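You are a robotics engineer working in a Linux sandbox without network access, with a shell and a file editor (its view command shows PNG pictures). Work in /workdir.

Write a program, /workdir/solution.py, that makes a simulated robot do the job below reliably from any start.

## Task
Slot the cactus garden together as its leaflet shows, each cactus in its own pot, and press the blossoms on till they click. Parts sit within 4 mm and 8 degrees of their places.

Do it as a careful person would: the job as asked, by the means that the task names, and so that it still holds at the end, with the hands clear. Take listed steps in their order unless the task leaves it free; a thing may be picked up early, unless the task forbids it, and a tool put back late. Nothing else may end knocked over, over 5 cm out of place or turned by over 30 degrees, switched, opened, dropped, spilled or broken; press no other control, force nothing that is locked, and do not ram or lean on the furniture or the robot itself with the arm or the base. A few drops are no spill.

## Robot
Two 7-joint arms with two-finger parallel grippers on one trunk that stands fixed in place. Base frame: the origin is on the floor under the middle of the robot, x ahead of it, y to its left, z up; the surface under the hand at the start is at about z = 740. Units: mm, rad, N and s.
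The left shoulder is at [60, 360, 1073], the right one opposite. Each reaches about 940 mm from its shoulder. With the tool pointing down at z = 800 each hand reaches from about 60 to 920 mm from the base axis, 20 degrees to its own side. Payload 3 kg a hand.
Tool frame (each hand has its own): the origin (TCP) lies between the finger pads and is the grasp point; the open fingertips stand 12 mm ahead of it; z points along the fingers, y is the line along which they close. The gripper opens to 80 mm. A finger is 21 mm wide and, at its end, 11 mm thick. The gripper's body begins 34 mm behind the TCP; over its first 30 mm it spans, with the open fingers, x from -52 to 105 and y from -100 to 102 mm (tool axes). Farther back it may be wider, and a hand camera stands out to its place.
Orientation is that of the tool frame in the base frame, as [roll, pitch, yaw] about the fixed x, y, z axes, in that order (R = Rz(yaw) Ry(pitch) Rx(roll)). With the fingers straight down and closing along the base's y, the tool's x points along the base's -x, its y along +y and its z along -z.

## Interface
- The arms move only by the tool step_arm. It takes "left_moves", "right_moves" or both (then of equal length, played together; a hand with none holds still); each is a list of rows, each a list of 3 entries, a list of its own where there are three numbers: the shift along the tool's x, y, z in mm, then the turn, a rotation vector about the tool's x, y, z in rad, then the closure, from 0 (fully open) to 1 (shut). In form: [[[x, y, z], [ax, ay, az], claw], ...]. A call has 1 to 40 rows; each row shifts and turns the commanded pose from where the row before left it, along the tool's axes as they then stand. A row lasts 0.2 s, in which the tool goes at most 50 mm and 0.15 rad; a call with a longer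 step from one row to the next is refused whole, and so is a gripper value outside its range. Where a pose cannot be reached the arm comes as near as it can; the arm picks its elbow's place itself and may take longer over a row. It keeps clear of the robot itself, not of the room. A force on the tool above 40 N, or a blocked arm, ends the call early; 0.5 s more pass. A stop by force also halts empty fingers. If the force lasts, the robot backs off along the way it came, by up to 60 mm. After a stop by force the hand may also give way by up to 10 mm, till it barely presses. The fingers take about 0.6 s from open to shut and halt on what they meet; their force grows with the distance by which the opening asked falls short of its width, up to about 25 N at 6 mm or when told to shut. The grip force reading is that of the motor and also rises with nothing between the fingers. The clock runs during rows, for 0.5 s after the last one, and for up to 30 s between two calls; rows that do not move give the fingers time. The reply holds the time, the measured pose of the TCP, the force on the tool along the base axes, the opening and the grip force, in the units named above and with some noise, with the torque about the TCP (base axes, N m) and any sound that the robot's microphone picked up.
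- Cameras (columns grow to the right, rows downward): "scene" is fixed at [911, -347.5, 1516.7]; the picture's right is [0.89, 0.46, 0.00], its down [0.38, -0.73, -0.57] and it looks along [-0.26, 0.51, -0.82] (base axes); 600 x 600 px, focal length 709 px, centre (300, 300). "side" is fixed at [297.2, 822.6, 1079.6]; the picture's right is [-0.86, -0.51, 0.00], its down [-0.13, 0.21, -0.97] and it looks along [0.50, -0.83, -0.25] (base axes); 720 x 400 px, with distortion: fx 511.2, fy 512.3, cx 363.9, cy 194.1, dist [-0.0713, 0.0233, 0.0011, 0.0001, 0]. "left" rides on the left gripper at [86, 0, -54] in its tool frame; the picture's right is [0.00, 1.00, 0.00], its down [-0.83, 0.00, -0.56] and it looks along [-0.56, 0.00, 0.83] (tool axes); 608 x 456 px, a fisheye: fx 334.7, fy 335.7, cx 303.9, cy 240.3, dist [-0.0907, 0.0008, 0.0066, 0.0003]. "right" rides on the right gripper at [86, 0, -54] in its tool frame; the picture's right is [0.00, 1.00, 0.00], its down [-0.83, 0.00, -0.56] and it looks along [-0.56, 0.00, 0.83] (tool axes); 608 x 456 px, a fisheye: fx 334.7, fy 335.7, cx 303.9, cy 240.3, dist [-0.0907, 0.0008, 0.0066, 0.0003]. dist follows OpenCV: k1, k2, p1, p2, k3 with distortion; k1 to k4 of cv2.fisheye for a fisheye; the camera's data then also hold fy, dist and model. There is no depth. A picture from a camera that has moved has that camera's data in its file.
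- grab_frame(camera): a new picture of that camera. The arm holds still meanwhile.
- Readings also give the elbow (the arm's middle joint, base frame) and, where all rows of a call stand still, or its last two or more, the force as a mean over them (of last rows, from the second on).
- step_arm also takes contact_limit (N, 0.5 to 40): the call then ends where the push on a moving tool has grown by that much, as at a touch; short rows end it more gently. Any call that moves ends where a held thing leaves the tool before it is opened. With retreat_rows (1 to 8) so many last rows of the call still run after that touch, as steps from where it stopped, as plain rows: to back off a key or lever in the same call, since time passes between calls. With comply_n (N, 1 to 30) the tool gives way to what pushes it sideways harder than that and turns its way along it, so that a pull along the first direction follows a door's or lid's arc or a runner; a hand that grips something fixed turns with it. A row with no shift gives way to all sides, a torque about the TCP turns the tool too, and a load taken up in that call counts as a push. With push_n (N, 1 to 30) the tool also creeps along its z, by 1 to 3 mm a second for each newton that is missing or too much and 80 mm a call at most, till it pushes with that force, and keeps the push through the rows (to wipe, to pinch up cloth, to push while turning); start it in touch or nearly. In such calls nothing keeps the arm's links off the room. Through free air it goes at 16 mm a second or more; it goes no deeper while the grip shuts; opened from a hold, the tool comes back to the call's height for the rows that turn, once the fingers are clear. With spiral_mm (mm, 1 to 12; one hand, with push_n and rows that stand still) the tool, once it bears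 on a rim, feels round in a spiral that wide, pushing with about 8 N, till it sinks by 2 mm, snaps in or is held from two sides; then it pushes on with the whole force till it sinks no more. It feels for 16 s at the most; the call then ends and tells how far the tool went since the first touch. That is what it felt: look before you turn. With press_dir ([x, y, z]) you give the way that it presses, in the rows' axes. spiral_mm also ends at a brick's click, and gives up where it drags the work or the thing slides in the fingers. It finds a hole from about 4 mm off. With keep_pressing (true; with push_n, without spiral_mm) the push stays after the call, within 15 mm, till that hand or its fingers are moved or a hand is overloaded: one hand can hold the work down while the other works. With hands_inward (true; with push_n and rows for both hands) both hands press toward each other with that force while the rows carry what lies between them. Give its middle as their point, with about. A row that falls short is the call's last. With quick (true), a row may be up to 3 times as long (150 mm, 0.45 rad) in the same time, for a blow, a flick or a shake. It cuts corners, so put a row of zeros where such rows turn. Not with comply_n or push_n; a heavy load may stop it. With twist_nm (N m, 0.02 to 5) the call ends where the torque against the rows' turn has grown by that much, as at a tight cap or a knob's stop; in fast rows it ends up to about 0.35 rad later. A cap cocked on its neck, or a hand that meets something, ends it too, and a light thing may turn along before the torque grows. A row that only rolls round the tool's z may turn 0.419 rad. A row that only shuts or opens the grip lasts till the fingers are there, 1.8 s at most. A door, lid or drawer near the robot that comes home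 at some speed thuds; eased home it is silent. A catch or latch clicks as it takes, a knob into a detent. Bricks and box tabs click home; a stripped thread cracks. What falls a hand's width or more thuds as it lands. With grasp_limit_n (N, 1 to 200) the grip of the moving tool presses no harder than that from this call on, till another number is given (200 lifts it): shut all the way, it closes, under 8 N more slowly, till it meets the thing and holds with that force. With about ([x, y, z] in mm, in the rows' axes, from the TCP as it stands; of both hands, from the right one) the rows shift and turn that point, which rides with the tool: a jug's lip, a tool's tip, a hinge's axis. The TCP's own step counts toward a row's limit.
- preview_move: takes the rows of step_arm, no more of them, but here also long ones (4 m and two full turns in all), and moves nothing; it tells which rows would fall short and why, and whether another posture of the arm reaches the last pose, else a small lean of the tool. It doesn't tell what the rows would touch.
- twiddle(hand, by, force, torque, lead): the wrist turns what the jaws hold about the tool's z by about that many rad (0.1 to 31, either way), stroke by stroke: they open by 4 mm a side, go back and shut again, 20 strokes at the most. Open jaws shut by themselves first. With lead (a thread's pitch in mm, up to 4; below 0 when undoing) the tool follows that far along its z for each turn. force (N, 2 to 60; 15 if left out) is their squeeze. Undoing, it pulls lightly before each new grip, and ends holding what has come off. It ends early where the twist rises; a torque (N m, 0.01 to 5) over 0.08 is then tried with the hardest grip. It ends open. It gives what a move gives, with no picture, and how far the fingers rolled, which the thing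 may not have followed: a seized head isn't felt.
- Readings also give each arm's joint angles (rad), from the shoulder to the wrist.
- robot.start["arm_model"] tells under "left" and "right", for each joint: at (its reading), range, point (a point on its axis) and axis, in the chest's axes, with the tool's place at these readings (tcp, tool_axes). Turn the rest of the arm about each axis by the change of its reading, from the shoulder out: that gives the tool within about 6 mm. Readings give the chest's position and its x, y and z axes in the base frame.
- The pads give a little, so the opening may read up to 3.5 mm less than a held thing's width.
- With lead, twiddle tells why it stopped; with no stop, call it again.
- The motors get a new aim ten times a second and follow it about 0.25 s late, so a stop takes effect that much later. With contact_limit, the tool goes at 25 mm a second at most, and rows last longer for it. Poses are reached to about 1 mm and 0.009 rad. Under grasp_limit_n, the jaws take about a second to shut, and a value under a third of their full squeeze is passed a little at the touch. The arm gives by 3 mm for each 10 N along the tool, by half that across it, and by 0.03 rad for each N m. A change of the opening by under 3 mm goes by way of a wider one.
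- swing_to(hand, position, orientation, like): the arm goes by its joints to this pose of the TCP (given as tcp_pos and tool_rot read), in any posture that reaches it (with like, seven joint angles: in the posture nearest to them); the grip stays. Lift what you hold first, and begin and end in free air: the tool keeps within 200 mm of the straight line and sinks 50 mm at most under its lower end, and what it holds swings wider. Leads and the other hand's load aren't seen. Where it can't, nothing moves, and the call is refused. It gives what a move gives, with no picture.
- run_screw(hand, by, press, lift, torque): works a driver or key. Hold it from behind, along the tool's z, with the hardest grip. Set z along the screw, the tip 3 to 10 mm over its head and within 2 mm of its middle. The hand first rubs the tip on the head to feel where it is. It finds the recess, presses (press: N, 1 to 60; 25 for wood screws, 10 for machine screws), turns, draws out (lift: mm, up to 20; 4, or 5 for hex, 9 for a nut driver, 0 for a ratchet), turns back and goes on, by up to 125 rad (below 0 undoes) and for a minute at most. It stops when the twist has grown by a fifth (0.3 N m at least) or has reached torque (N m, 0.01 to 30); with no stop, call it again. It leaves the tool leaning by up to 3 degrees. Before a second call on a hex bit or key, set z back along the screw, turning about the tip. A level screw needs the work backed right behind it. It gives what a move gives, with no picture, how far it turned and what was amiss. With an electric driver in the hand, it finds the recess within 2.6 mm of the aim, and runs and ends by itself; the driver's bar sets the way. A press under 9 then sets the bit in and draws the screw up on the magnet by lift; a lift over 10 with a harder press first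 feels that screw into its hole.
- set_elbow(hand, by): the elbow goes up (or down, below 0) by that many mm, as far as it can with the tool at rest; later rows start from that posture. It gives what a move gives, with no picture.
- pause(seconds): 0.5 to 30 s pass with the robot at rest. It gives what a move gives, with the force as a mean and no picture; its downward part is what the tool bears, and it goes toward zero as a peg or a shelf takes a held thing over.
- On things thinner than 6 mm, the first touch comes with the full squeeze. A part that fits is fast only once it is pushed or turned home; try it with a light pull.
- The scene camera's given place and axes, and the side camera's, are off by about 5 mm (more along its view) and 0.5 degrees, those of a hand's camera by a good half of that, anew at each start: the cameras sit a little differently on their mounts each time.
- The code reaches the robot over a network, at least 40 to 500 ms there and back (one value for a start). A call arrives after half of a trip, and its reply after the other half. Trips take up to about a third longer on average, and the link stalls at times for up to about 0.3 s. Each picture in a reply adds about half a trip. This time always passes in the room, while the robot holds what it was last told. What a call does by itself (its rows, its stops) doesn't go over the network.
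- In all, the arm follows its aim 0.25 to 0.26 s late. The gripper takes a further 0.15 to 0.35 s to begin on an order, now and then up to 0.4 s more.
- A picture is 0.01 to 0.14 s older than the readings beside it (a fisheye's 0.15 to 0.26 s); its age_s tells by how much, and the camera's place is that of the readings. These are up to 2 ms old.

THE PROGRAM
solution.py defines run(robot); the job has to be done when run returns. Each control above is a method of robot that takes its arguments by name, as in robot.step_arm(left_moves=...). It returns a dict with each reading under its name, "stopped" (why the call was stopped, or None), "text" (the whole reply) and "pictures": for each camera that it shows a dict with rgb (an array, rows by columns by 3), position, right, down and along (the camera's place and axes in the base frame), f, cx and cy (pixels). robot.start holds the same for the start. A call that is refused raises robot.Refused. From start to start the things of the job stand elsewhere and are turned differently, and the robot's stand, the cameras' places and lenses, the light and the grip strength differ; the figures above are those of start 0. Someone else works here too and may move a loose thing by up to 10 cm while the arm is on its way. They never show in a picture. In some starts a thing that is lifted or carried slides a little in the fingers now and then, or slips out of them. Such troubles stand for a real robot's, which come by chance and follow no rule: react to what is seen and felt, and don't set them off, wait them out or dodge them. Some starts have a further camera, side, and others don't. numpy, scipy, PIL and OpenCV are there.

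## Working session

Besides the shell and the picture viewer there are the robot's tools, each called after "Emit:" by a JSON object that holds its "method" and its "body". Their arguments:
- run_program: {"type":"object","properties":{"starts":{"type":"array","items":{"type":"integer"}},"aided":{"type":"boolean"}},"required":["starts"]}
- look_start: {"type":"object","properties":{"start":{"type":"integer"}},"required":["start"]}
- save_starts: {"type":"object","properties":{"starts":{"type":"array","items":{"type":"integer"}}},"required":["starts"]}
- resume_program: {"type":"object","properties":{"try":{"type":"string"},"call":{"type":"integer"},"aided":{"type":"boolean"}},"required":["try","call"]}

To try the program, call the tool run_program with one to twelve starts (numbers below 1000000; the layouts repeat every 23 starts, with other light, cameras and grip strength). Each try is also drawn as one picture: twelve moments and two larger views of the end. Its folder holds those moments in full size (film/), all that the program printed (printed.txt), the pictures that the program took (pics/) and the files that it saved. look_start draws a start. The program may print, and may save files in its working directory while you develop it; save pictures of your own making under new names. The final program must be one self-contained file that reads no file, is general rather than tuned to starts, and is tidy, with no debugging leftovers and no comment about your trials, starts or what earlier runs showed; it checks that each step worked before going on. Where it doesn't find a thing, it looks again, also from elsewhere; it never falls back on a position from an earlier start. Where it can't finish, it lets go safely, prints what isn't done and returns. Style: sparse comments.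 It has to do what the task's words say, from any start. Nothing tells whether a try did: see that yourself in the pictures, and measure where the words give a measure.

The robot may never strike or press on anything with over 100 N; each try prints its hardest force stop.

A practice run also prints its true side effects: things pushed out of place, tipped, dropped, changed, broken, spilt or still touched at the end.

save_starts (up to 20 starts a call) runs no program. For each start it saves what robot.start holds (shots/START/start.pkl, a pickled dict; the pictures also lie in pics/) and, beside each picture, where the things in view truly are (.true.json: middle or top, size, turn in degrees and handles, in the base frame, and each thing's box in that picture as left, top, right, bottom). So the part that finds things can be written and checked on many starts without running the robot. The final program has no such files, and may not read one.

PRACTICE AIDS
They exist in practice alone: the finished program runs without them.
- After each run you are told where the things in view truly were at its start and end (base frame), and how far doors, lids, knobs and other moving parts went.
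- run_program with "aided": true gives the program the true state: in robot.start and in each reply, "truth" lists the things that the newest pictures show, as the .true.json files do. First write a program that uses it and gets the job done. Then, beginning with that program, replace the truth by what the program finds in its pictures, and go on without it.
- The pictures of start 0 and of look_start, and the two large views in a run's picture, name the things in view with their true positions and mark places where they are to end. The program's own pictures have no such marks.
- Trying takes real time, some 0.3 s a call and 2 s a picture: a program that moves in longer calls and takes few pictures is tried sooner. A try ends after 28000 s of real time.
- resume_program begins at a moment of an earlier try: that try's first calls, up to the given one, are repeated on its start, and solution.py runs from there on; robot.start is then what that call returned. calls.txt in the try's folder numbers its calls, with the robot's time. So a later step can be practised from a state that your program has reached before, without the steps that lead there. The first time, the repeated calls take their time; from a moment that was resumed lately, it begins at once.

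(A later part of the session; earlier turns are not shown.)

```bash
cd /workdir; cat src/e_cell.py; cat src/g_jobs.py
```

```text
# ---------------------------------------------------------------- the workplace

TABLE = 740.0
STANDING = np.r_[6, 6, 0.4, np.radians([0.3, 0.3, 6])]
LEANING = np.r_[6, 6, 0.6, np.radians([0.5, 3, 6])]
AT_REST = np.r_[2.5, 2.5, 0.4, np.radians([0.2, 0.2, 2])]
PLAY = np.r_[0.8, 0.8, 0.3, np.radians([0.5, 1.5, 1.5])]
BLOCKS = {"pegged rack": (170, 116, 22), "broad rack": (210, 80, 22), "fence block": (36, 230, 16)}
RACKS = {"fence": "fence block", "broad": "broad rack", "sign": "broad rack",
         "pegged": "pegged rack", "blossom": "pegged rack"}
CACTI = {"round": "blue", "tall": "orange", "paddle": "cream"}


class Space:
    """Distances from the things on the table."""

    def __init__(self, things, table):
        self.points, self.table = np.vstack([act(t.pose, t.shape.hull) for t in things]), table
        x, y, z = columns = np.ascontiguousarray(self.points.T, np.float32)
        self.within = functools.lru_cache(600)(lambda x0, y0, x1, y1, z0: columns.compress(
            (x > x0) & (y > y0) & (x < x1) & (y < y1) & (z > z0), 1))

    def room(self, T, boxes, most=30):
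        low, high = boxes[:, 0].min(0) - most, boxes[:, 1].max(0) + most
        lowest = (boxes * T[2, :3]).min(1).sum(1).min() + T[2, 3]
        reach = T[:2, 3] + (np.sort(np.stack([low, high], -1) * T[:2, :3, None]).sum(1)).T
        points = self.within(*np.floor(reach[0] / 40) * 40, *np.ceil(reach[1] / 40) * 40, (lowest - most) // 10 * 10)
        T, low, high = np.float32(T), np.float32(low), np.float32(high)
        local = T[:3, :3].T @ (points - T[:3, 3:])
        near = local.compress(((local > low[:, None]) & (local < high[:, None])).all(0), 1)
        return min(float(distance_to_boxes(near.T, np.float32(boxes))), lowest - self.table, most)

    def hand_room(self, T, opening, most=30):
        return self.room(T, CORES, self.room(T, hand_boxes(opening), most) + BULGE) - BULGE


class Relief:
    """The heights of the table and of the solid things on it, as they would bear the given thing."""

    def __init__(self, cell, thing):
        hull, heights = thing.shape.hull, np.full((400, 500), cell.table, np.float32)
        self.points = np.random.default_rng(0).permutation(hull)[:60].astype(np.float32)
        for other in cell.scene:
            if other.shape.mask is None and thing not in ancestors(other):
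                points = act(other.pose, other.shape.hull)
                np.maximum.at(heights, self.cells(points), points[:, 2])
        self.heights = cv2.morphologyEx(heights, cv2.MORPH_CLOSE, np.ones((5, 5)))

    @staticmethod
    def cells(points):
        return (points[..., 0] / 4).astype(int).clip(0, 399), (points[..., 1] / 4 + 250).astype(int).clip(0, 499)

    def clearances(self, poses):
        points = self.points @ np.swapaxes(poses[..., :3, :3], -1, -2) + poses[..., None, :3, 3]
        return points[..., 2] - self.heights[self.cells(points)]

    def rested(self, poses):
        poses = poses.copy()
        poses[:, 2, 3] -= np.partition(self.clearances(poses), 2)[:, 2]
        return poses

    def bears(self, pose):
        clearances = self.clearances(pose)
        return np.quantile(clearances, 0.15) > -8 and clearances.min() < 30


def apart(a, b):
    return (np.linalg.norm(a[:, None, :3] - b[:, :3], axis=2) - a[:, None, 3] - b[:, 3]).min()


class Cell:
    """Both arms and what is known of the things round them."""

    def __init__(self, robot):
        self.robot = robot
        self.arms = [Arm(robot, "left"), Arm(robot, "right")]
        self.things, self.table, self.wall, self.stretch = {}, TABLE, shift(2000), None
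        self.blind = []  # camera places from which something was not to be seen

    @property
    def scene(self):
        return list(self.things.values())

    def other(self, arm):
        return self.arms[arm is self.arms[0]]

    def load(self, thing):
        return [t for t in self.scene if t.carrier is thing]

    def space(self, *without):
        return Space([t for t in self.scene if t not in without and t.carrier not in self.arms], self.table)

    def on_table(self, pose):
        """Whether a thing at that pose stands upright on the table itself."""
        return leaning(pose) < 3 and pose[2, 3] < self.table + 3

    def measure_stretch(self):
        """Notes the stretch of table that the things stand on; beyond it there may be an edge."""
        used = act(inv(self.wall), self.space().points)[:, :2]
        self.stretch = used.min(0), np.minimum(used.max(0), (-80, np.inf))

    def inset(self, point):
        """How far a point lies within that stretch."""
        (low, high), point = self.stretch, act(inv(self.wall), point)[:2]
        return min(*point - low, *high - point)

    def wall_room(self, spheres):
        """An arm's distance from the wall and, for its wrist and forearm, from the leaflets."""
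        wrist = spheres[spheres[:, 3] > 70, :3]
        sheets = [distance_to_boxes(act(inv(t.pose), wrist), t.shape.boxes) - 55 for t in self.scene if t.name == "leaflet"]
        return min(sheets + [-(act(inv(self.wall), spheres[:, :3])[:, 0] + spheres[:, 3]).max()])

    def rests(self, arm, poses=()):
        """Places for the idle hand before its own shoulder; first those clear of the other hand at the poses."""
        other = self.other(arm)
        spheres = np.vstack([other.spheres()] + [other.spheres(T) for T in poses if other.slack(T)])
        places = [shift(*arm.shoulder) @ turn("z", angle * arm.sign) @ shift(out, 0, up) @ DOWN
                  for out, up in ((370, -60), (290, -120), (400, 150)) for angle in (10, 0, -10, -20, -30, -40, -50)]
        places = [T for T in places if arm.slack(T)]
        return sorted(places, key=lambda T: -min(apart(arm.spheres(T), spheres), 1.5 * self.wall_room(arm.spheres(T)), 90))

    def picture(self, arm, data=None):
        data = data or self.robot.grab_frame(camera=arm.side)["pictures"][arm.side]
        return Picture(data, [arm.link, arm.mount], arm.white, [(a.pose, a.boxes) for a in self.arms])

    def view(self, arm, target, azimuth, elevation, distance):
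        """The hand's pose whose camera looks at the target from that direction."""
        camera = (shift(*target) @ turn("z", azimuth) @ turn("y", 90 + elevation) @ turn("z", 90)
                  @ shift(z=-distance))
        return camera @ inv(arm.mount.pose)

    def route(self, arm, goal, caution, insist):
        """Poses and joint angles that lead to the goal clear of the things and the other arm, or None.

        With more caution (0 to 3), the way draws farther back towards the robot.
        If it insists, the arm may also keep to the posture that it has."""
        space, spheres = self.space(), self.other(arm).spheres()
        start, joints, checked = arm.pose, arm.joints, {}
        grip = inv(start) @ arm.held.pose if arm.held else None
        error = start - joints.frames(arm.angles)[2]

        def margins(q, T):
            room, own = space.hand_room(T, arm.width), arm.spheres(T, q)
            if arm.held:
                room = min(room, space.room(raised(T @ grip, -10), arm.held.shape.boxes))
            return np.array([room, apart(own, spheres), self.wall_room(own)])

        def clear(A, a, B, b):
            n = int(gap(A, B)[0] / 10 + np.abs(b - a).max() / 0.06) + 1
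            for f in np.random.default_rng(0).permutation(n) / n + 1 / n:
                q = a + f * (b - a)
                T = joints.frames(q)[2] + (A is start) * (1 - f) * error
                eased = [least + 0.15 * np.linalg.norm(T[:2, 3] - place) for place, least in tight]
                if (T[2, 3] < min(A[2, 3], B[2, 3]) - 40 or np.linalg.norm((T - A - f * (B - A))[:3, 3]) > 170
                        or (margins(q, T) < np.min(eased + [(15, 20, 30)], 0)).any()):
                    return False
            return True

        def in_stages(A, B):
            """The straight way with two stops, at which the hand is turned as the joints would turn it."""
            a, b = joints.posture(A), joints.posture(B)
            stops = [] if a is None or b is None else [(f, joints.frames(a + f * (b - a))[2]) for f in (1 / 3, 2 / 3)]
            return [A] + [shift(*(A + f * (B - A) - T)[:3, 3]) @ T for f, T in stops] + [B]

        def drawn(T, pull, rise):
            return shift(*unit((arm.shoulder - T[:3, 3]) * (1, 1, 0)) * pull) @ raised(T, max(0, rise))

        if not arm.slack(goal):
            return None
        tight = [(T[:2, 3], margins(q, T) - 2) for q, T in ((arm.angles, start), (joints.posture(goal), goal))]
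        options, rest = [] if caution else [[]], self.rests(arm)[0]
        for pull, height in itertools.product((0, 80, 180)[caution:], range(820, 1120, 20)):
            if height > min(start[2, 3], goal[2, 3]) + 10:
                ends = [drawn(T, pull, height - T[2, 3]) for T in (start, goal)]
                options += [ends[1:], ends[:1]] * (not caution) + [ends] + [in_stages(*ends)] * (height > 1000)
        steps = (0, 60), (80, 60), (0, 0), (0, 130), (80, 130), (80, 220), (180, 220)
        options += [[drawn(start, *a), rest, drawn(goal, *b)] for a, b in itertools.product(steps, steps)]
        for steady, option in itertools.product((False, True)[:1 + insist], options):
            way = [(start, arm.angles)]
            for T in [T for T in option if min(max(gap(T, start)), max(gap(T, goal))) > 5] + [goal]:
                way.append((T, joints.posture(T, way[-1][1] if steady else None)))
                key = way[-1][1] is not None and np.r_[way[-2][1], way[-1][1]].tobytes()
                if key not in checked:
                    checked[key] = key and clear(*way[-2], *way[-1])
                if not checked[key]:
                    break
            else:
                return way[1:]
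        return None

    def travel(self, arm, goal, insist=True):
        """Takes the hand to the goal; if the robot won't swing there by any route, then row by row."""
        for caution in (0, 1, 2, 3) if insist else (0,):
            way = self.route(arm, goal, caution, insist)
            if way is None and not caution:
                return False
            if way and all(arm.swing(*stop) for stop in way):
                return True
        way = insist and self.route(arm, goal, 0, insist)
        return bool(way) and all(arm.swing(*stop) or arm.glide(*stop) for stop in way)

    def park(self, arm, poses=()):
        if not any(gap(arm.pose, T)[0] < 20 or self.travel(arm, T) for T in self.rests(arm, poses)[:5]):
            raise Trouble("the %s hand finds no way out" % arm.side)

    def look(self, arm, target, azimuth, elevation, distance):
        """A picture from about that direction, in a list that is empty if the arm can't get there."""
        T = self.view(arm, target, azimuth, elevation, distance)
        for _ in range(20):
            if arm.slack(T) < 8:
                T = shift(*unit((arm.shoulder - T[:3, 3]) * (1, 1, 0)) * 12) @ T
        T = raised(T, max(0, self.table + 175 - T[2, 3]))
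        usable = arm.slack(T) >= 8 and min(self.space().hand_room(T, arm.width), self.wall_room(arm.spheres(T))) > 25
        return [self.picture(arm)] if usable and self.travel(arm, T, insist=False) else []

    def overview(self, place, distance=320, directions=((-60, 55), (0, 70), (45, 50))):
        """Pictures from a few sides, by the hands that are free."""
        pictures, ahead = [], heading(self.things["base"].pose)
        for arm in sorted(self.arms, key=lambda a: np.linalg.norm(a.shoulder - place)):
            if not arm.held and len(pictures) < 3:
                self.park(self.other(arm), [shift(*place + 150 * Z) @ DOWN])
                for azimuth, elevation in directions:
                    pictures += self.look(arm, place, ahead + azimuth * arm.sign, elevation, distance)
        return pictures

    def fit(self, pictures, things, mounts=False):
        links = [t.carrier.slip if t.carrier in self.arms else t.link for t in things]
        hands = [p.chain[0] for p in pictures] + [t.carrier.link for t in things if t.carrier in self.arms]
        extra = list(dict.fromkeys(hands)) + [a.mount for a in self.arms if mounts]
        refine(pictures, things, self.scene, links + extra)

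    def try_places(self, pictures, thing, places, sigma):
        """Fits the thing from each of the places, leaving it where it was; returns (quality, pose), the best first."""
        results, link, carrier = [], thing.link, thing.carrier
        scene = [t for t in self.scene if t.name != thing.name] + [thing]
        for pose in places:
            thing.link, thing.carrier = Link(pose, sigma), None
            if thing.shape.size.max() > 150:
                align(pictures, [thing], scene, thing.link, sigma * (1.5, 1.5, 0.5, 0.1, 0.1, 0.4), 30)
            align(pictures, [thing], scene, thing.link, sigma * 0.5)
            refine(pictures, [thing], scene, [thing.link], (3, 2))
            colour = colour_match(pictures, thing.shape, thing.pose[None])[0]
            results.append((np.sqrt(max(colour, 0) * agreement(pictures, [thing], scene)), thing.pose))
        thing.link, thing.carrier = link, carrier
        return best_first(results)

    def seek(self, pictures, thing, guesses, sigma, tilting=False):
        """Searches the pictures for the thing, from sets of random poses; returns (quality, pose), the best first."""
        shape, others = thing.shape, [t for t in self.scene if thing not in ancestors(t)]
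        twins = [t for t in others if t.shape.colour == shape.colour]
        blanked = [picture.without(twins) for picture in pictures] if thing in self.scene else pictures
        hits = [hit for poses in guesses for hit in search(blanked, shape, poses, others, 4, tilting)]
        hits.sort(key=lambda hit: -hit[1])
        places = [T @ turn("z", angle) for T, score in hits[:8] for angle in {0, shape.guise}
                  if score > max(0.1, 0.6 * hits[0][1])]
        return [r for r in self.try_places(pictures, thing, places, sigma) if not taken(others, shape, r[1][None])]

    def find(self, pictures, thing, centre, extent, height, sigma, least):
        """Searches for a thing that stands round the centre and enters it where it's found."""
        centre = shift(*centre[:2, 3], self.table + height) @ turn("z", heading(centre))
        results = self.seek(pictures, thing, [scattered(centre, extent)], sigma)
        if not results or results[0][0] < 0.4: log("find", thing.name, [round(float(r[0]), 2) for r in results], results[0][1][:3, 3] if results else None)
        if not results or results[0][0] < least:
            return False
        thing.put(results[0][1], sigma)
        self.things[thing.name] = thing
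        return True


# ---------------------------------------------------------------- the leaflet's steps

# offsets to try at a slot, in sweeps because the joints stick, and at a hole
ACROSS = np.outer([0, 0.6, -0.6, -1.2, -1.8, -2.3, -1.5, -0.9, -0.3, 0.3, 0.9, 1.3, 1.8, 2.3], X)
AROUND = 1.3 * np.array([(0, 0, 0), (1, 0, 0), (-1, 0, 0), (0, 1, 0), (0, -1, 0),
< truncated lines 275-437 >
...tilt, side, yaw in lattice((27, 28.5, 30), range(40, 66, 2), (1, -1), (0, 180))]
    seat, endings = shift(-SLOT_OFFSET, 0, BOARD[2] - SLOT_DEPTH), [(shift(z=early), early) for early in (0, 2, 4)]
    job = Job(things["sign"], things["base"], seat, SLOT_DEPTH, grasps, endings=endings)
    job.tolerance = (3.5, 15)  # its lean is hard to see, but at the right height the slot holds it upright
    return job


def leaflet_steps(things):
    fence, (left, middle, right) = fence_job(things), [pot_job(things, colour) for colour in POCKETS]
    left.after, right.after, middle.after = [fence], [fence], [fence, left, right]
    return [[fence], [left, right, middle],
            [broad_job(things, cactus) for cactus in CACTI], [pegged_job(things, cactus) for cactus in CACTI],
            [blossom_job(things, "blossom %d" % i, cactus) for i, cactus in enumerate(CACTI)], [sign_job(things)]]


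class Plan(collections.namedtuple("Plan", "cost job arm grasp width seat ending", defaults=(None, None))):
    @property
    def target(self):
        """The hand's pose as it lets go."""
        return self.job.host.pose @ self.seat @ self.ending @ self.grasp

    @property
    def entry(self):
        """How far the part slides in before it's let go."""
        return self.job.depth - self.ending[2, 3] * (self.ending[2, 2] == 1)


STOPPING, SLIDING, DRAGGING, ROLLING, PINCHING, RELAYING, SETTING_DOWN = 8.0, 4.0, 30.0, 80.0, 10.0, 30.0, 110.0


def release_opening(plan):
    return min(80, plan.width + 8 + 1.3 * leaning(plan.ending))


def rated(plans, rate, limit=np.inf, keep=1):
    """Adds rate(plan) to the plans' costs and returns the few cheapest."""
    best = []
    for plan in sorted(plans, key=lambda p: p.cost):
        if plan.cost >= limit:
            break
        plan = plan._replace(cost=plan.cost + rate(plan))
        if plan.cost < limit:
            best = sorted(best + [plan], key=lambda p: p.cost)[:keep]
            limit = best[-1].cost if len(best) == keep else limit
    return best


def tightness(room):
    return 60 / room ** 2 + 8 / room


def distinct(plans):
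    """The cheapest plan for each hold."""
    return list({(p.arm, id(p.grasp)): p for p in sorted(plans, key=lambda p: -p.cost)}.values())


def cheapest(plans, most=np.inf):
    return min([plan.cost for plan in plans] + [most])


class Planner:
    """Chooses hand, grasp and way of letting go for one part.

    early: the jobs that come before this one have yet to be done."""

    def __init__(self, cell, job, early=False):
        self.cell, self.job, self.part, self.early, self.rooms = cell, job, job.part, early, {}
        arm = self.part.carrier
        self.held = [Plan(0, job, arm, inv(self.part.pose) @ arm.pose, arm.width + 1)] if arm in cell.arms else []
        self.now = cell.space(job.part)
        with supposing(job.after * early):
            self.later = cell.space(job.part) if early else self.now
            self.ready = not job.stops or self.vacant(job, 2) and not (early and (self.held or self.part.strayed))

    def finals(self):
        """The best ways of putting the part in its place, however it's come by."""
        return rated(self.endings(self.job, self.holds(self.job)), self.placing(self.later), keep=80)

    def booked(self):
        """Hand poses and openings that are needed for the pots that go in before this one."""
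        plans = [plan for job in self.job.after if job.stops for plan in Planner(self.cell, job, self.early).direct()]
        return [use for plan in plans for use in ((plan.job.part.pose @ plan.grasp, plan.width + SPARE),
                                                  (plan.target, release_opening(plan)))]

    def pinches(self):
        """All the holds on a part that has fallen, the best first."""
        grasps = pinches(self.part) if self.part.strayed and not self.held else ()
        lying = Job(self.part, self.job.host, inv(self.job.host.pose) @ self.part.pose, 0, grasps, (0,))
        return sorted(self.endings(lying, self.holds(lying), PINCHING), key=lambda p: p.cost)

    def makeshifts(self):
        """The present hold, or the holds that can be had on a fallen part where it lies."""
        return self.held or rated(self.pinches, self.picking(self.now, self.part.pose), keep=500)

    def stations(self):
        """The pot's stops that are of use, each with what it costs to go on from there."""
        stations = []
        for stop in self.job.stops:
            there = stop.host.pose @ stop.seat
            onward = self.vacant(stop, 8) and rated(self.finals, self.picking(self.later, there))
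            if onward:
                pot = Space([Thing("pot", self.part.shape, there)], -np.inf)
                crowding = sum(tightness(max(pot.hand_room(*use), 1.5)) for use in self.booked)
                stations.append((stop, onward[0].cost + STOPPING + crowding))
        return stations

    def takers(self):
        """Holds for a hand that takes the part over, each with what it costs to go on from there."""
        job = self.job
        plans = rated(self.endings(job, self.holds(job)) * self.ready, self.placing(self.later), keep=200)
        plans = distinct(plans + self.staged(4, np.inf, 200))
        interim = self.holds(Job(self.part, job.host, job.seat, 0, interim_grasps(self.part)))
        return plans + [hold._replace(cost=hold.cost + last.cost + RELAYING, job=job, seat=last.seat, ending=last.ending)
                        for hold in interim for last in rated(plans, self.taking(hold))]

    def rating(self, space, arm, T, opening, rise):
        key = (space, T.round(2).tobytes(), opening)
        if key not in self.rooms:
            room = 12
            for h in (0, 15, 40):
                room = space.hand_room(raised(T, h), opening, room) if room > 0.5 else room
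            self.rooms[key] = room
        room = self.rooms[key]
        slack = room > 0.5 and arm.slack(T) and min(arm.slack(T), arm.slack(raised(T, rise)))
        if not slack or self.cell.wall_room(arm.spheres(T)) < 15:
            return np.inf
        failures = sum(np.exp(-np.square(np.divide(gap(T, S), 12)).sum()) for S in arm.shunned)
        return tightness(room) + 100 / (min(slack, 25) + 3) - 4.6 + 8 * failures if failures < 2.5 else np.inf

    def picking(self, space, start):
        def rate(plan):
            cost = self.rating(space, plan.arm, start @ plan.grasp, plan.width + SPARE, 60)
            awkward = cost < np.inf and leaning(start) > 5
            return np.inf if awkward and brushes(self.part, start, plan.grasp, plan.width + SPARE) else cost
        return rate

    def placing(self, space):
        def rate(plan):
            target, opening = plan.target, release_opening(plan)
            cost = self.rating(space, plan.arm, target, opening, plan.job.depth + 25)
            awkward = cost < np.inf and (self.held or self.part.strayed)
            return np.inf if awkward and brushes(self.part, target @ inv(plan.grasp), plan.grasp, opening) else cost
        return rate

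    def taking(self, first):
        """Rates holds by the room that they leave to the other hand at its first hold."""
        giver = Space([Thing("hand", hand_shape(round(first.width + SPARE)), first.grasp)], -np.inf)

        def rate(plan):
            room = 15 * (plan.arm is not first.arm)
            for back in (0, 10, 25, 50):
                room = giver.hand_room(plan.grasp @ shift(z=-back), plan.width + SPARE, room) if room > 3 else 0
            return 60 / room - 4 if room > 3 else np.inf
        return rate

    def holds(self, job):
        return [Plan(cost, job, arm, grasp, width) for arm in self.cell.arms for grasp, width, cost in job.grasps]

    def endings(self, job, holds, extra=0):
        ways = [(job.seat @ turn("z", angle), ending, cost) for angle in job.turns for ending, cost in job.endings]
        return [hold._replace(cost=hold.cost + cost + extra, job=job, seat=seat, ending=ending)
                for hold in holds for seat, ending, cost in ways]

    def vacant(self, job, room):
        """Whether a pot at the job's seat would keep that far from the other pots."""
        others = [t for t in self.cell.scene if t is not self.part and t.is_pot]
        return bool(Space(others, -np.inf).room(job.host.pose @ job.seat, self.part.shape.boxes) > room)

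    def direct(self):
        """The best plan that takes the part straight to its place, in a list that may be empty."""
        job = self.job
        if not self.ready:
            return []
        picking = self.picking(self.later, self.part.pose)
        holds = self.held or rated(self.holds(job), picking, keep=40) + self.makeshifts
        best = rated(self.endings(job, holds), self.placing(self.later))
        return job.stops and not self.held and rated(self.finals, picking, cheapest(best)) or best

    def stops(self, holds, limit, keep=1):
        """Plans for setting the pot down where it can be grasped anew."""
        options = [plan for stop, cost in (self.stations if holds else ()) for plan in self.endings(stop, holds, cost)]
        return rated(options, self.placing(self.now), limit, keep)

    def staged(self, dearest, limit, keep):
        """Plans that lead to a stop from the pot's good grasps."""
        holds = self.holds(self.job.stops[0]) if self.job.stops else []
        return self.stops([hold for hold in holds if hold.cost < dearest], limit, keep)

    def onward(self, hold):
        """What it costs at least to go on from the hold."""
        holds = [hold._replace(cost=0)]
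        cost = cheapest(rated(self.endings(self.job, holds) * self.ready, self.placing(self.later)), SETTING_DOWN)
        cost = cheapest(self.stops(holds, cost), cost) - RELAYING
        return cheapest(rated(self.takers, self.taking(hold), cost), cost) + RELAYING

    def free_places(self):
        """Poses to which the part can be slid in a straight line, within the stretch of table that's in use."""
        part, start, hull = self.part, self.part.pose, self.part.shape.hull
        layers = [hull[np.abs(hull[:, 2] - z) < 6] for z in np.arange(4, part.shape.height, 8)]
        boxes, bottom = np.array([(layer.min(0), layer.max(0)) for layer in layers]), act(start, hull)[:, 2].min()
        taller = [t for t in self.cell.scene if t is not part and act(t.pose, t.shape.hull)[:, 2].max() > bottom + 5]
        floor = Space(taller, -np.inf)
        room, middle = floor.room(start, boxes), boxes.mean((0, 1))
        inset = min(BRINK, self.cell.inset(act(start, middle)))
        for angle in range(0, 360, 5 if part.strayed else 15):
            for far in range(5, 225 if part.strayed else 125, 5):
                there = shift(*turn("z", angle + heading(self.cell.wall))[:3, 0] * far) @ start
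                if floor.room(there, boxes) < min(3, room + far / 20) or self.cell.inset(act(there, middle)) < inset - 0.5:
                    break
                if far in (20, 35, 55, 80, 120) and angle % 15 == 0 or far in (100, 140, 180, 220) and part.strayed:
                    yield there

    def slides(self, limit):
        """The best plan for sliding the part to where it's easier to grasp."""
        job, start, finals, options = self.job, self.part.pose, self.finals, []
        toll = SLIDING if not self.part.strayed else ROLLING if job.clicks else DRAGGING
        if self.pinches:
            some = [self.pinches[i - 1] for i in np.unique(np.geomspace(1, len(self.pinches), 500).astype(int))]
            finals = finals * self.ready + rated(some, self.onward, limit - toll, 150)
        spare = limit - toll - cheapest(finals)
        pressing = Job(self.part, job.host, start, 0, touches(self.part) if spare > 0 else ())
        presses = rated(self.holds(pressing), self.picking(self.now, start), spare, 50)
        staged = distinct(self.staged(6, limit - toll, 600)) if presses else []
        for there in self.free_places() if presses else ():
            onward = rated(finals, self.picking(self.later, there), limit - toll)
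            onward = rated(staged, self.picking(self.now, there), cheapest(onward, limit - toll)) or onward
            slide = Job(self.part, job.host, inv(job.host.pose) @ there, 0, (), (0,))
            options += self.endings(slide, presses, onward[0].cost + toll + gap(start, there)[0] / 100) if onward else []
        return rated(options, lambda plan: max(
            self.rating(self.now, plan.arm, T, 0, 50) for T in straight(start @ plan.grasp, plan.target, 25)), limit)

    def relay(self, limit):
        """The next plan for one hand to hold the part anyhow and for the other to take it over, in a list."""
        limit, best = limit - RELAYING, []
        for first in self.makeshifts:
            for second in rated(self.takers, self.taking(first), limit - first.cost) if first.cost < limit else ():
                limit = first.cost + second.cost
                best = [(second if self.held else first)._replace(cost=limit + RELAYING)]
        return best

    def plan(self):
        """The direct plan or, where that's better, one that first brings the part into an easier place or hold; or None."""
        job, part, best = self.job, self.part, self.direct()
        if job.stops and self.finals:
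            holds = self.held or rated(self.holds(job.stops[0]), self.picking(self.now, part.pose),
                                       cheapest(best) - STOPPING - cheapest(self.finals), 30) + self.makeshifts
            best = self.stops(holds, cheapest(best)) or best
        best = self.relay(cheapest(best)) or best
        if job.slides and not self.held and (part.strayed or job.stops) and self.finals:
            best = best or [hold._replace(cost=hold.cost + SETTING_DOWN) for hold in self.makeshifts[:1]]
            best = self.slides(cheapest(best, 260 if part.strayed else 90)) or best
        return best[0] if best else None


@contextlib.contextmanager
def supposing(jobs):
    """Within this, the things stand as if the jobs were done."""
    homes = [(job.part, job.part.link, job.part.carrier) for job in jobs]
    for job in jobs:
        job.part.link, job.part.carrier = Link(job.seat, PLAY), job.host
    yield
    for part, link, carrier in homes:
        part.link, part.carrier = link, carrier


def easiest_order(cell, jobs):
    """The order of one step's jobs in which the parts are least in each other's way."""
    @functools.cache
    def cost(job, done):
        with supposing(done):
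            planner = Planner(cell, job)
            return cheapest(planner.direct(), 22 + cheapest(planner.finals, 50))

    return min(itertools.permutations(jobs),
               key=lambda order: sum(cost(job, frozenset(order[:i])) ** 2 for i, job in enumerate(order)))
```

```bash
cd /workdir; sed -n 1,330p src/h_work.py
```

```text
# ---------------------------------------------------------------- keeping the things in view

SLID = np.r_[4, 0.5, 4, np.radians([1.5, 8, 1.5])]
NUDGED = np.r_[6, 6, 0.5, np.radians([0.3, 0.3, 4])]
ASKEW = np.r_[3, 3, 4, np.radians([5, 6, 4])]
FALLEN = spread(4, 7)
BORNE_OUT, PLAINLY_SEEN, BEYOND_DOUBT = 0.2, 0.27, 0.37
CLOSER_VIEWS = (-90, 55), (-15, 35), (10, 80), (70, 45)


def sightline(part, hand):
    """The direction along which a view adds most to what the holding hand's camera sees."""
    if part.shape.mask is not None:
        return part.pose[:3, 0]
    return hand[:3, 1] if leaning(part.pose) < 45 else Z


class Watcher(Survey):
    def viewpoints(self, arm, targets, poses, axis):
        """Hand poses whose camera sees each thing's points, clear of the other hand's poses; the best first."""
        other, space, boxes = self.other(arm), self.space(), arm.boxes
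        spheres = np.vstack([other.spheres()] + [other.spheres(T) for T in poses if other.slack(T)])
        centre, rated = np.mean([points.mean(0) for points in targets.values()], 0), []
        for azimuth, elevation, distance in lattice(range(0, 360, 20), (20, 30, 42, 58), (170, 215, 270, 340)):
            T = self.view(arm, centre, azimuth, elevation, distance)
            if arm.slack(T) < 10:
                continue
            own = arm.spheres(T)
            if apart(own, spheres) > 25 and self.wall_room(own) > 30 and space.hand_room(T, arm.width) > 20:
                camera, hands = T @ arm.mount.pose, [(other.pose, other.boxes), (T, boxes)]
                shares = np.array([1 - hidden(camera[:3, 3], points, hands, self.scene, thing).mean()
                                   for thing, points in targets.items()])
                sight = np.prod(shares * np.minimum(shares, 0.4)) ** (1 / len(shares))
                sight *= 0.3 ** sum(np.linalg.norm(camera[:3, 3] - place) < 80 for place in self.blind)
                rated.append((sight * (0.2 + abs(camera[:3, 2] @ axis)) / distance, T))
        return [T for _, T in best_first(rated)]

    def watch(self, arm, things, place, axis, poses=()):
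        """Brings the arm's camera to where it sees the things near that place, if it can along the axis."""
        targets = {}
        for thing in things:
            points = act(thing.pose, thing.shape.edges[:, :3])
            distance = np.linalg.norm(points - place, axis=1)
            near = points[distance < max(45, np.sort(distance)[20])]
            targets[thing] = near[::len(near) // 40 + 1]
        return any(self.travel(arm, T, insist=False) for T in self.viewpoints(arm, targets, list(poses), axis)[:32:2])

    def track(self, pictures, *things):
        """Updates the things, and what they stand on, from pictures taken near them."""
        for thing in things:
            if thing.carrier in self.arms:
                sagged = [shift(*-sag * thing.carrier.pose[2, :3]) for sag in (7, 14, 21)]
                line_up(pictures, [thing], self.scene, thing.carrier.slip, SLID, sagged)
                continue
            *riders, root = ancestors(thing)
            line_up(pictures, [root] + (riders or self.load(root)), self.scene, root.link, ASKEW if root.strayed else NUDGED)
            for rider in riders[::-1]:
                line_up(pictures, [rider], self.scene, rider.link, ASKEW if rider is thing else rider.link.sigma)
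        everything = list(dict.fromkeys(t for thing in things for t in ancestors(thing)))
        self.fit(pictures, everything)
        for thing in everything:
            if not thing.carrier:
                thing.link.set(thing.link.pose)
        keep(self, pictures)

    def follow(self, pictures, block):
        """Allows for a push along the block, which leaves most of its edges in line. Returns whether there was one."""
        before, axis = block.pose, block.pose[:3, block.shape.size.argmax()]
        pushes = [shift(*far * axis) for far in range(-88, 89, 22) if far]
        line_up(pictures, [block] + self.load(block), self.scene, block.link, NUDGED, pushes)
        return gap(before, block.pose)[0] > 12

    def confirm(self, pictures, *things, least=BORNE_OUT):
        """Tracks the things; raises Trouble if one of them isn't to be seen where it was thought to be."""
        family = [t for thing in things for t in ancestors(thing)]
        links = [t.link for t in family] + [arm.slip for arm in self.arms]
        before = [(link.pose, link.mean) for link in links]
        self.track(pictures, *things)
        log("  agree", np.array([agreement(pictures, [thing], self.scene, 0.3) for thing in things]))
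        missing = [t for t in things if agreement(pictures, [t], self.scene, 0.3) < least + 0.12 * t.is_pot]
        for thing in missing:
            thing.missing = True
        if missing:
            self.blind += [picture.pose[:3, 3] for picture in pictures]
            for link, (pose, mean) in zip(links, before):
                link.pose, link.mean = pose, mean
            raise Trouble("the %s is not to be seen in its place" % missing[0].name)

    def glance_round(self, picture):
        """Raises Trouble if the picture shows that something nearby has been moved."""
        eye = picture.pose[:3, 3]
        for thing in self.scene if all(np.linalg.norm(eye - place) > 30 for place in self.blind) else ():
            if len(thing.shape.edges) and not thing.carrier and np.linalg.norm(thing.pose[:3, 3] - eye) < 300:
                pose = thing.link.pose
                align([picture], [thing], self.scene, thing.link, AT_REST * 0.7)
                share, thing.link.pose = agreement([picture], [thing], self.scene, 0.5), pose
                if share < 0.16:
                    thing.missing = True
                    self.blind.append(eye)
                    raise Trouble("the %s seems to have been moved" % thing.name)

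    def whereabouts(self, pictures, thing, centre):
        """The best fits of a thing that may have been moved or have fallen: (quality, pose), the best first."""
        shape, around = thing.shape, scattered(shift(*centre[:2], self.table), (170, 170))
        known = [thing.pose] + [T for T in (thing.origin, thing.aim) if T is not None and thing.strayed]
        results = self.try_places(pictures, thing, known, ASKEW if shape.falls else STANDING)
        if results[0][0] < 0.45:
            relief = Relief(self, thing)
            found = self.seek(pictures, thing, [around], STANDING)
            if shape.falls:
                lying = [relief.rested(tumbled(around @ fall)) for fall in shape.falls]
                found += self.seek(pictures, thing, lying, FALLEN, True)
                found += self.seek(pictures, thing, [relief.rested(around)], STANDING)
            for quality, pose in [result for result in found if not shape.falls or relief.bears(result[1])]:
                alike = [pose @ turn("z", a) for a in range(0, 360, 2 * shape.guise or 180)]
                pose = min(alike, key=lambda T: gap(thing.pose, T)[1])
                results.append((quality * (0.95 if thing.strayed else 0.8), pose))
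        return best_first(results)

    def polish(self, pictures, thing, results):
        """The best fit of a fallen thing near the given ones; one in which it lies level is preferred."""
        rng, middle = np.random.default_rng(0), shift(z=thing.shape.height / 2)
        results = self.try_places(pictures, thing, [pose for _, pose in best_first(results)[:8]], FALLEN * 0.6)
        for _ in range(3):
            shaken = [T @ middle @ twist(rng.normal(size=6) * FALLEN) @ inv(middle) for _, T in results[:4] * 3]
            results = best_first(results[:3] + self.try_places(pictures, thing, shaken, FALLEN))
        pose = results[0][1] @ middle
        axis = np.abs(pose[2, :3]).argmax()
        pose[:3, :3] = Rotation.align_vectors([Z * pose[2, axis]], [pose[:3, axis]])[0].as_matrix() @ pose[:3, :3]
        sigma = np.r_[3, 3, 3, 0.005 + 0.07 * np.eye(3)[axis]]
        quality, pose = self.try_places(pictures, thing, [pose @ inv(middle)], sigma)[0]
        return best_first(results + [(1.1 * quality, pose)])[0]

    def relocate(self, pictures, thing, asides=()):
        """Finds the thing anew, in the pictures or else in further ones along the table. Returns whether it could."""
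        def moved(pose):
            return thing.strayed or np.greater(gap(thing.pose, pose), (6, 12)).any()

        found = []
        for aside in (None, *asides):
            centre = np.r_[thing.pose[:2, 3], self.table + 20] + (aside or 0) * self.things["base"].pose[:3, 1]
            pictures = pictures if aside is None else self.overview(centre, 380)
            results = self.whereabouts(pictures, thing, centre)
            quality, pose = results[0]
            log("  look for", thing.name, aside, np.array([r[0] for r in results[:6]]), pose[:3, 3], round(leaning(pose)))
            if thing.shape.falls and quality > 0.17 and (moved(pose) or quality < PLAINLY_SEEN):
                pictures = pictures + self.overview(act(pose, thing.shape.hull).mean(0), 220, CLOSER_VIEWS)
                results += self.whereabouts(pictures, thing, pose[:3, 3]) if quality < 0.4 else []
                quality, pose = self.polish(pictures, thing, results)
                log("  closer", quality, pose[:3, 3], round(leaning(pose)))
            found.append((quality, pose))
            keep(self, pictures)
            if quality > (BEYOND_DOUBT if thing.strayed else PLAINLY_SEEN):
                break
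        quality, pose = best_first(found)[0]
        if quality > PLAINLY_SEEN and moved(pose):
            thing.strayed = bool(thing.shape.falls) and not (thing.is_pot and self.on_table(pose))
            thing.put(pose, spread(1.5, 2) if thing.strayed else AT_REST)
        elif quality > PLAINLY_SEEN:
            thing.put(pose, carrier=thing.carrier)
        keep(self, pictures)
        compare(self, self.robot.truth, [thing.name])
        return quality > PLAINLY_SEEN

    def look_for(self, thing):
        """Searches for the thing, before it for what it stood on, and after it for what it may have struck."""
        def doubtful(other, least):
            return other.carrier not in self.arms and agreement(pictures, [other], self.scene, 0.5) < least

        pictures, root = self.overview(np.r_[thing.pose[:2, 3], self.table + 30]), ancestors(thing)[-1]
        if not root.shape.falls:
            self.follow(pictures, root)
        for carrier in ancestors(thing)[:0:-1]:
            if doubtful(carrier, BORNE_OUT):
                self.relocate(pictures, carrier, [0])
        fallen = thing.strayed
        if not self.relocate(pictures, thing, (0, 200, -200)) and fallen:
            raise Lost("the %s is not to be found" % thing.name)
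        thing.missing = False
        for other in sorted(self.scene, key=lambda t: len(t.chain)) if fallen or thing.strayed else ():
            if len(other.shape.edges) and gap(other.pose, thing.pose)[0] < 200 and doubtful(other, 0.15):
                self.relocate(pictures, other)

    def look_in_hand(self, arm):
        """Finds how a part has come to lie in the fingers."""
        part, observer = arm.held, self.other(arm)
        lifted = raised(arm.pose, max(0, self.table + 200 - arm.pose[2, 3]))
        self.park(observer, [lifted])
        self.travel(arm, lifted)
        pictures = [self.picture(arm)]
        for axis in (arm.pose[:3, 1], arm.pose[:3, 0]):
            pictures += [self.picture(observer)] if self.watch(observer, [part], arm.pose[:3, 3], axis) else []
        pads = arm.pose @ turn("x", 90)
        guesses = scattered(pads, (35, 35)) @ inv(pads) @ part.pose
        results = self.try_places(pictures, part, [part.pose], FALLEN) + self.seek(pictures, part, [guesses], FALLEN, True)
        quality, pose = max(results, key=lambda r: r[0])
        log("  in hand", np.array([r[0] for r in results]), between(part.pose, pose) * DEG)
        keep(self, pictures)
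        part.missing = False
        if quality > BORNE_OUT:
            arm.hold(part, pose)
        else:
            self.set_down(arm)

    def let_go(self, arm):
        arm.lose()
        arm.grip(min(arm.width + SPARE, 80))
        arm.move(raised(arm.pose, 60), 10, contact_limit=15)

    def set_down(self, arm):
        """Puts the held part back where it came from, or else where there's most room, and lets go."""
        part, space, relief = arm.held, self.space(), Relief(self, arm.held)
        grip, middle = inv(arm.pose) @ part.pose, part.shape.height / 2 * Z
        hand = part.origin @ inv(grip)
        attitude = (hand if leaning(hand @ DOWN) < 45 else DOWN) @ grip
        attitude = shift(*-act(attitude, middle)) @ attitude
        base, grid = self.things["base"].pose, lattice(range(-90, 121, 30), range(-300, 301, 30), range(0, 360, 45))
        places = relief.rested(np.array([base @ shift(x, y) @ turn("z", angle) @ attitude for x, y, angle in grid]))
        spots = [raised(P, 4) @ inv(grip) for P in places
                 if self.inset(act(P, middle)) > BRINK and P[2, 3] < self.table + 150]
        spots.sort(key=lambda T: relief.clearances(T @ grip).mean() - 2 * space.room(T @ grip, part.shape.boxes, 3)
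                   - space.hand_room(raised(T, 20), 80, 40) / 3)
        with contextlib.suppress(Trouble):
            self.park(self.other(arm), spots[:1])
        for T in [part.origin @ inv(grip)] * (not part.strayed) + spots:
            if space.hand_room(T, arm.width + SPARE) > 1 and arm.slack(T) and self.travel(arm, raised(T, 50)):
                for offset in act(part.pose, ACROSS) - part.pose[:3, 3]:
                    arm.move(shift(*offset + 20 * Z) @ T, 10, contact_limit=8)
                    arm.move(shift(*offset) @ T, 2.5, contact_limit=4)
                    if (arm.reading - T)[2, 3] < 3:
                        break
                self.let_go(arm)
                raise Trouble("the %s had to be set down" % part.name)
        raise Lost("there's no room to set down the " + part.name)


# ---------------------------------------------------------------- handling the parts


class Builder(Watcher):
    def approach(self, plan, opening):
        """Brings the hand over the part, looking at it on the way. Returns the hand's pose on the part."""
        arm, part, pictures = plan.arm, plan.job.part, []
        T = part.pose @ plan.grasp
        before = part.pose  # dbg

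        def look():
            pictures.append(self.picture(arm))
            self.confirm(pictures[-1:], part)
            self.glance_round(pictures[-1])
            if np.greater(gap(T, part.pose @ plan.grasp), (9, 9)).any():
                raise Trouble("the %s stands otherwise than was thought" % part.name)

        self.park(self.other(arm), [T, raised(T, 100), plan.target])
        arm.grip(80)
        if self.watch(arm, [part], T[:3, 3], sightline(part, T)):
            look()
        arm.grip(opening)
        if not self.travel(arm, raised(part.pose @ plan.grasp, 55)):
            arm.shunned.append(part.pose @ plan.grasp)
            raise Trouble("no way to the " + part.name)
        look()
        self.track(pictures, part)
        log(" pick", between(before, part.pose) * DEG, [agreement([p], [part], self.scene).round(2).item() for p in pictures])
        return part.pose @ plan.grasp

    def slide(self, plan):
        """Draws the part along the table with the fingertips pressed on it."""
        arm, part = plan.arm, plan.job.part
        T = self.approach(plan, 0)
        untouched = arm.move(raised(T, 8), 15, contact_limit=6) and arm.move(raised(T, -10), 1.5, contact_limit=3)
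        log(" touch", (arm.reading - T)[:3, 3], untouched)
        if untouched or (arm.reading - T)[2, 3] > 4:
            arm.shunned.append(T)
            raise Trouble("the fingers missed the top of the " + part.name)
        start = arm.pose
        end = shift(*(plan.target - T)[:2, 3]) @ start
        arm.run([start] * 2 + straight(start, end, 6 if part.strayed else 4), push_n=4, press_dir=(-start[2, :3]).tolist())
        arm.arrive(arm.reading)
        part.put(shift(*(arm.pose - start)[:2, 3]) @ part.pose)
        arm.move(raised(arm.pose, 55), 10)
        before = part.pose  # dbg
        self.confirm([self.picture(arm)], part)
        log(" slid", between(before, part.pose) * DEG, sound(arm))

    def pick(self, plan):
        arm, part = plan.arm, plan.job.part
        T = self.approach(plan, min(plan.width + SPARE, 80))
        flat = lies_flat(part)
        if self.space(part).hand_room(T, arm.opening) < -0.5:
            raise Trouble("the %s stands closer to something than was thought" % part.name)
        T = raised(T, -9 * flat)  # the fingertips feel for what a flat part lies on
        if not (arm.move(raised(T, 30), 15) and arm.move(T, 5, contact_limit=6)):
            short = (arm.reading - T)[2, 3]
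            log(" short by", (arm.reading - T)[:3, 3], sound(arm))
            if short > 2.5 + 4 * flat:
                arm.shunned.append(T)
                raise Trouble("the fingers met something at the " + part.name)
            T = raised(T, short + (0.6 if flat else 2))
        arm.run([T] * 2)
        if not arm.close_on(part, plan.width):
            arm.shunned.append(T)
            part.missing = part.strayed
            raise Trouble("missed the " + part.name)
        part.origin, part.aim, part.clicked = part.pose, None, False
        arm.hold(part, part.pose)
        up = part.pose[:3, 2] if leaning(part.pose) < 20 else Z
        if not arm.move(shift(*up * 25) @ arm.pose, 5, contact_limit=10):
            raise Trouble("the %s did not come free" % part.name)
        arm.move(raised(arm.pose, 25), 20)
        self.check_turn(arm)

    def turned_pose(self, arm, picture):
        """A pot or blossom may have turned, and a pot shifted, between the fingers."""
        part, before = arm.held, arm.held.pose
        places = [shift(*aside * arm.pose[:3, 0]) @ before @ turn("z", share * part.shape.guise)
                  for aside, share in lattice((0, 10, -10) if part.is_pot else (0,), np.linspace(-0.53, 0.53, 9))]
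        sigma = np.r_[np.array([0.16, 0.16, 0.06]) * part.shape.height, np.radians([2, 2, 6])]
        model = part if part.is_pot else Thing(part.name, blossom_shape(close=True))
        results = self.try_places([picture], model, places, sigma)
        angles = np.array([gap(before, pose)[1] for _, pose in results])
        doubts = angles.clip(0, 10) / 60 if part.is_pot else angles.clip(0, 15) ** 2 / 1500
        best = np.argmax([quality for quality, _ in results] * (1 - doubts))
        log(" in hand", arm.width, between(before, results[best][1]) * DEG, np.array([r[0] for r in results[:5]]))
        return results[best][1]

    def check_turn(self, arm):
        if arm.held.shape.guise:
            arm.hold(arm.held, self.turned_pose(arm, self.picture(arm)))
```

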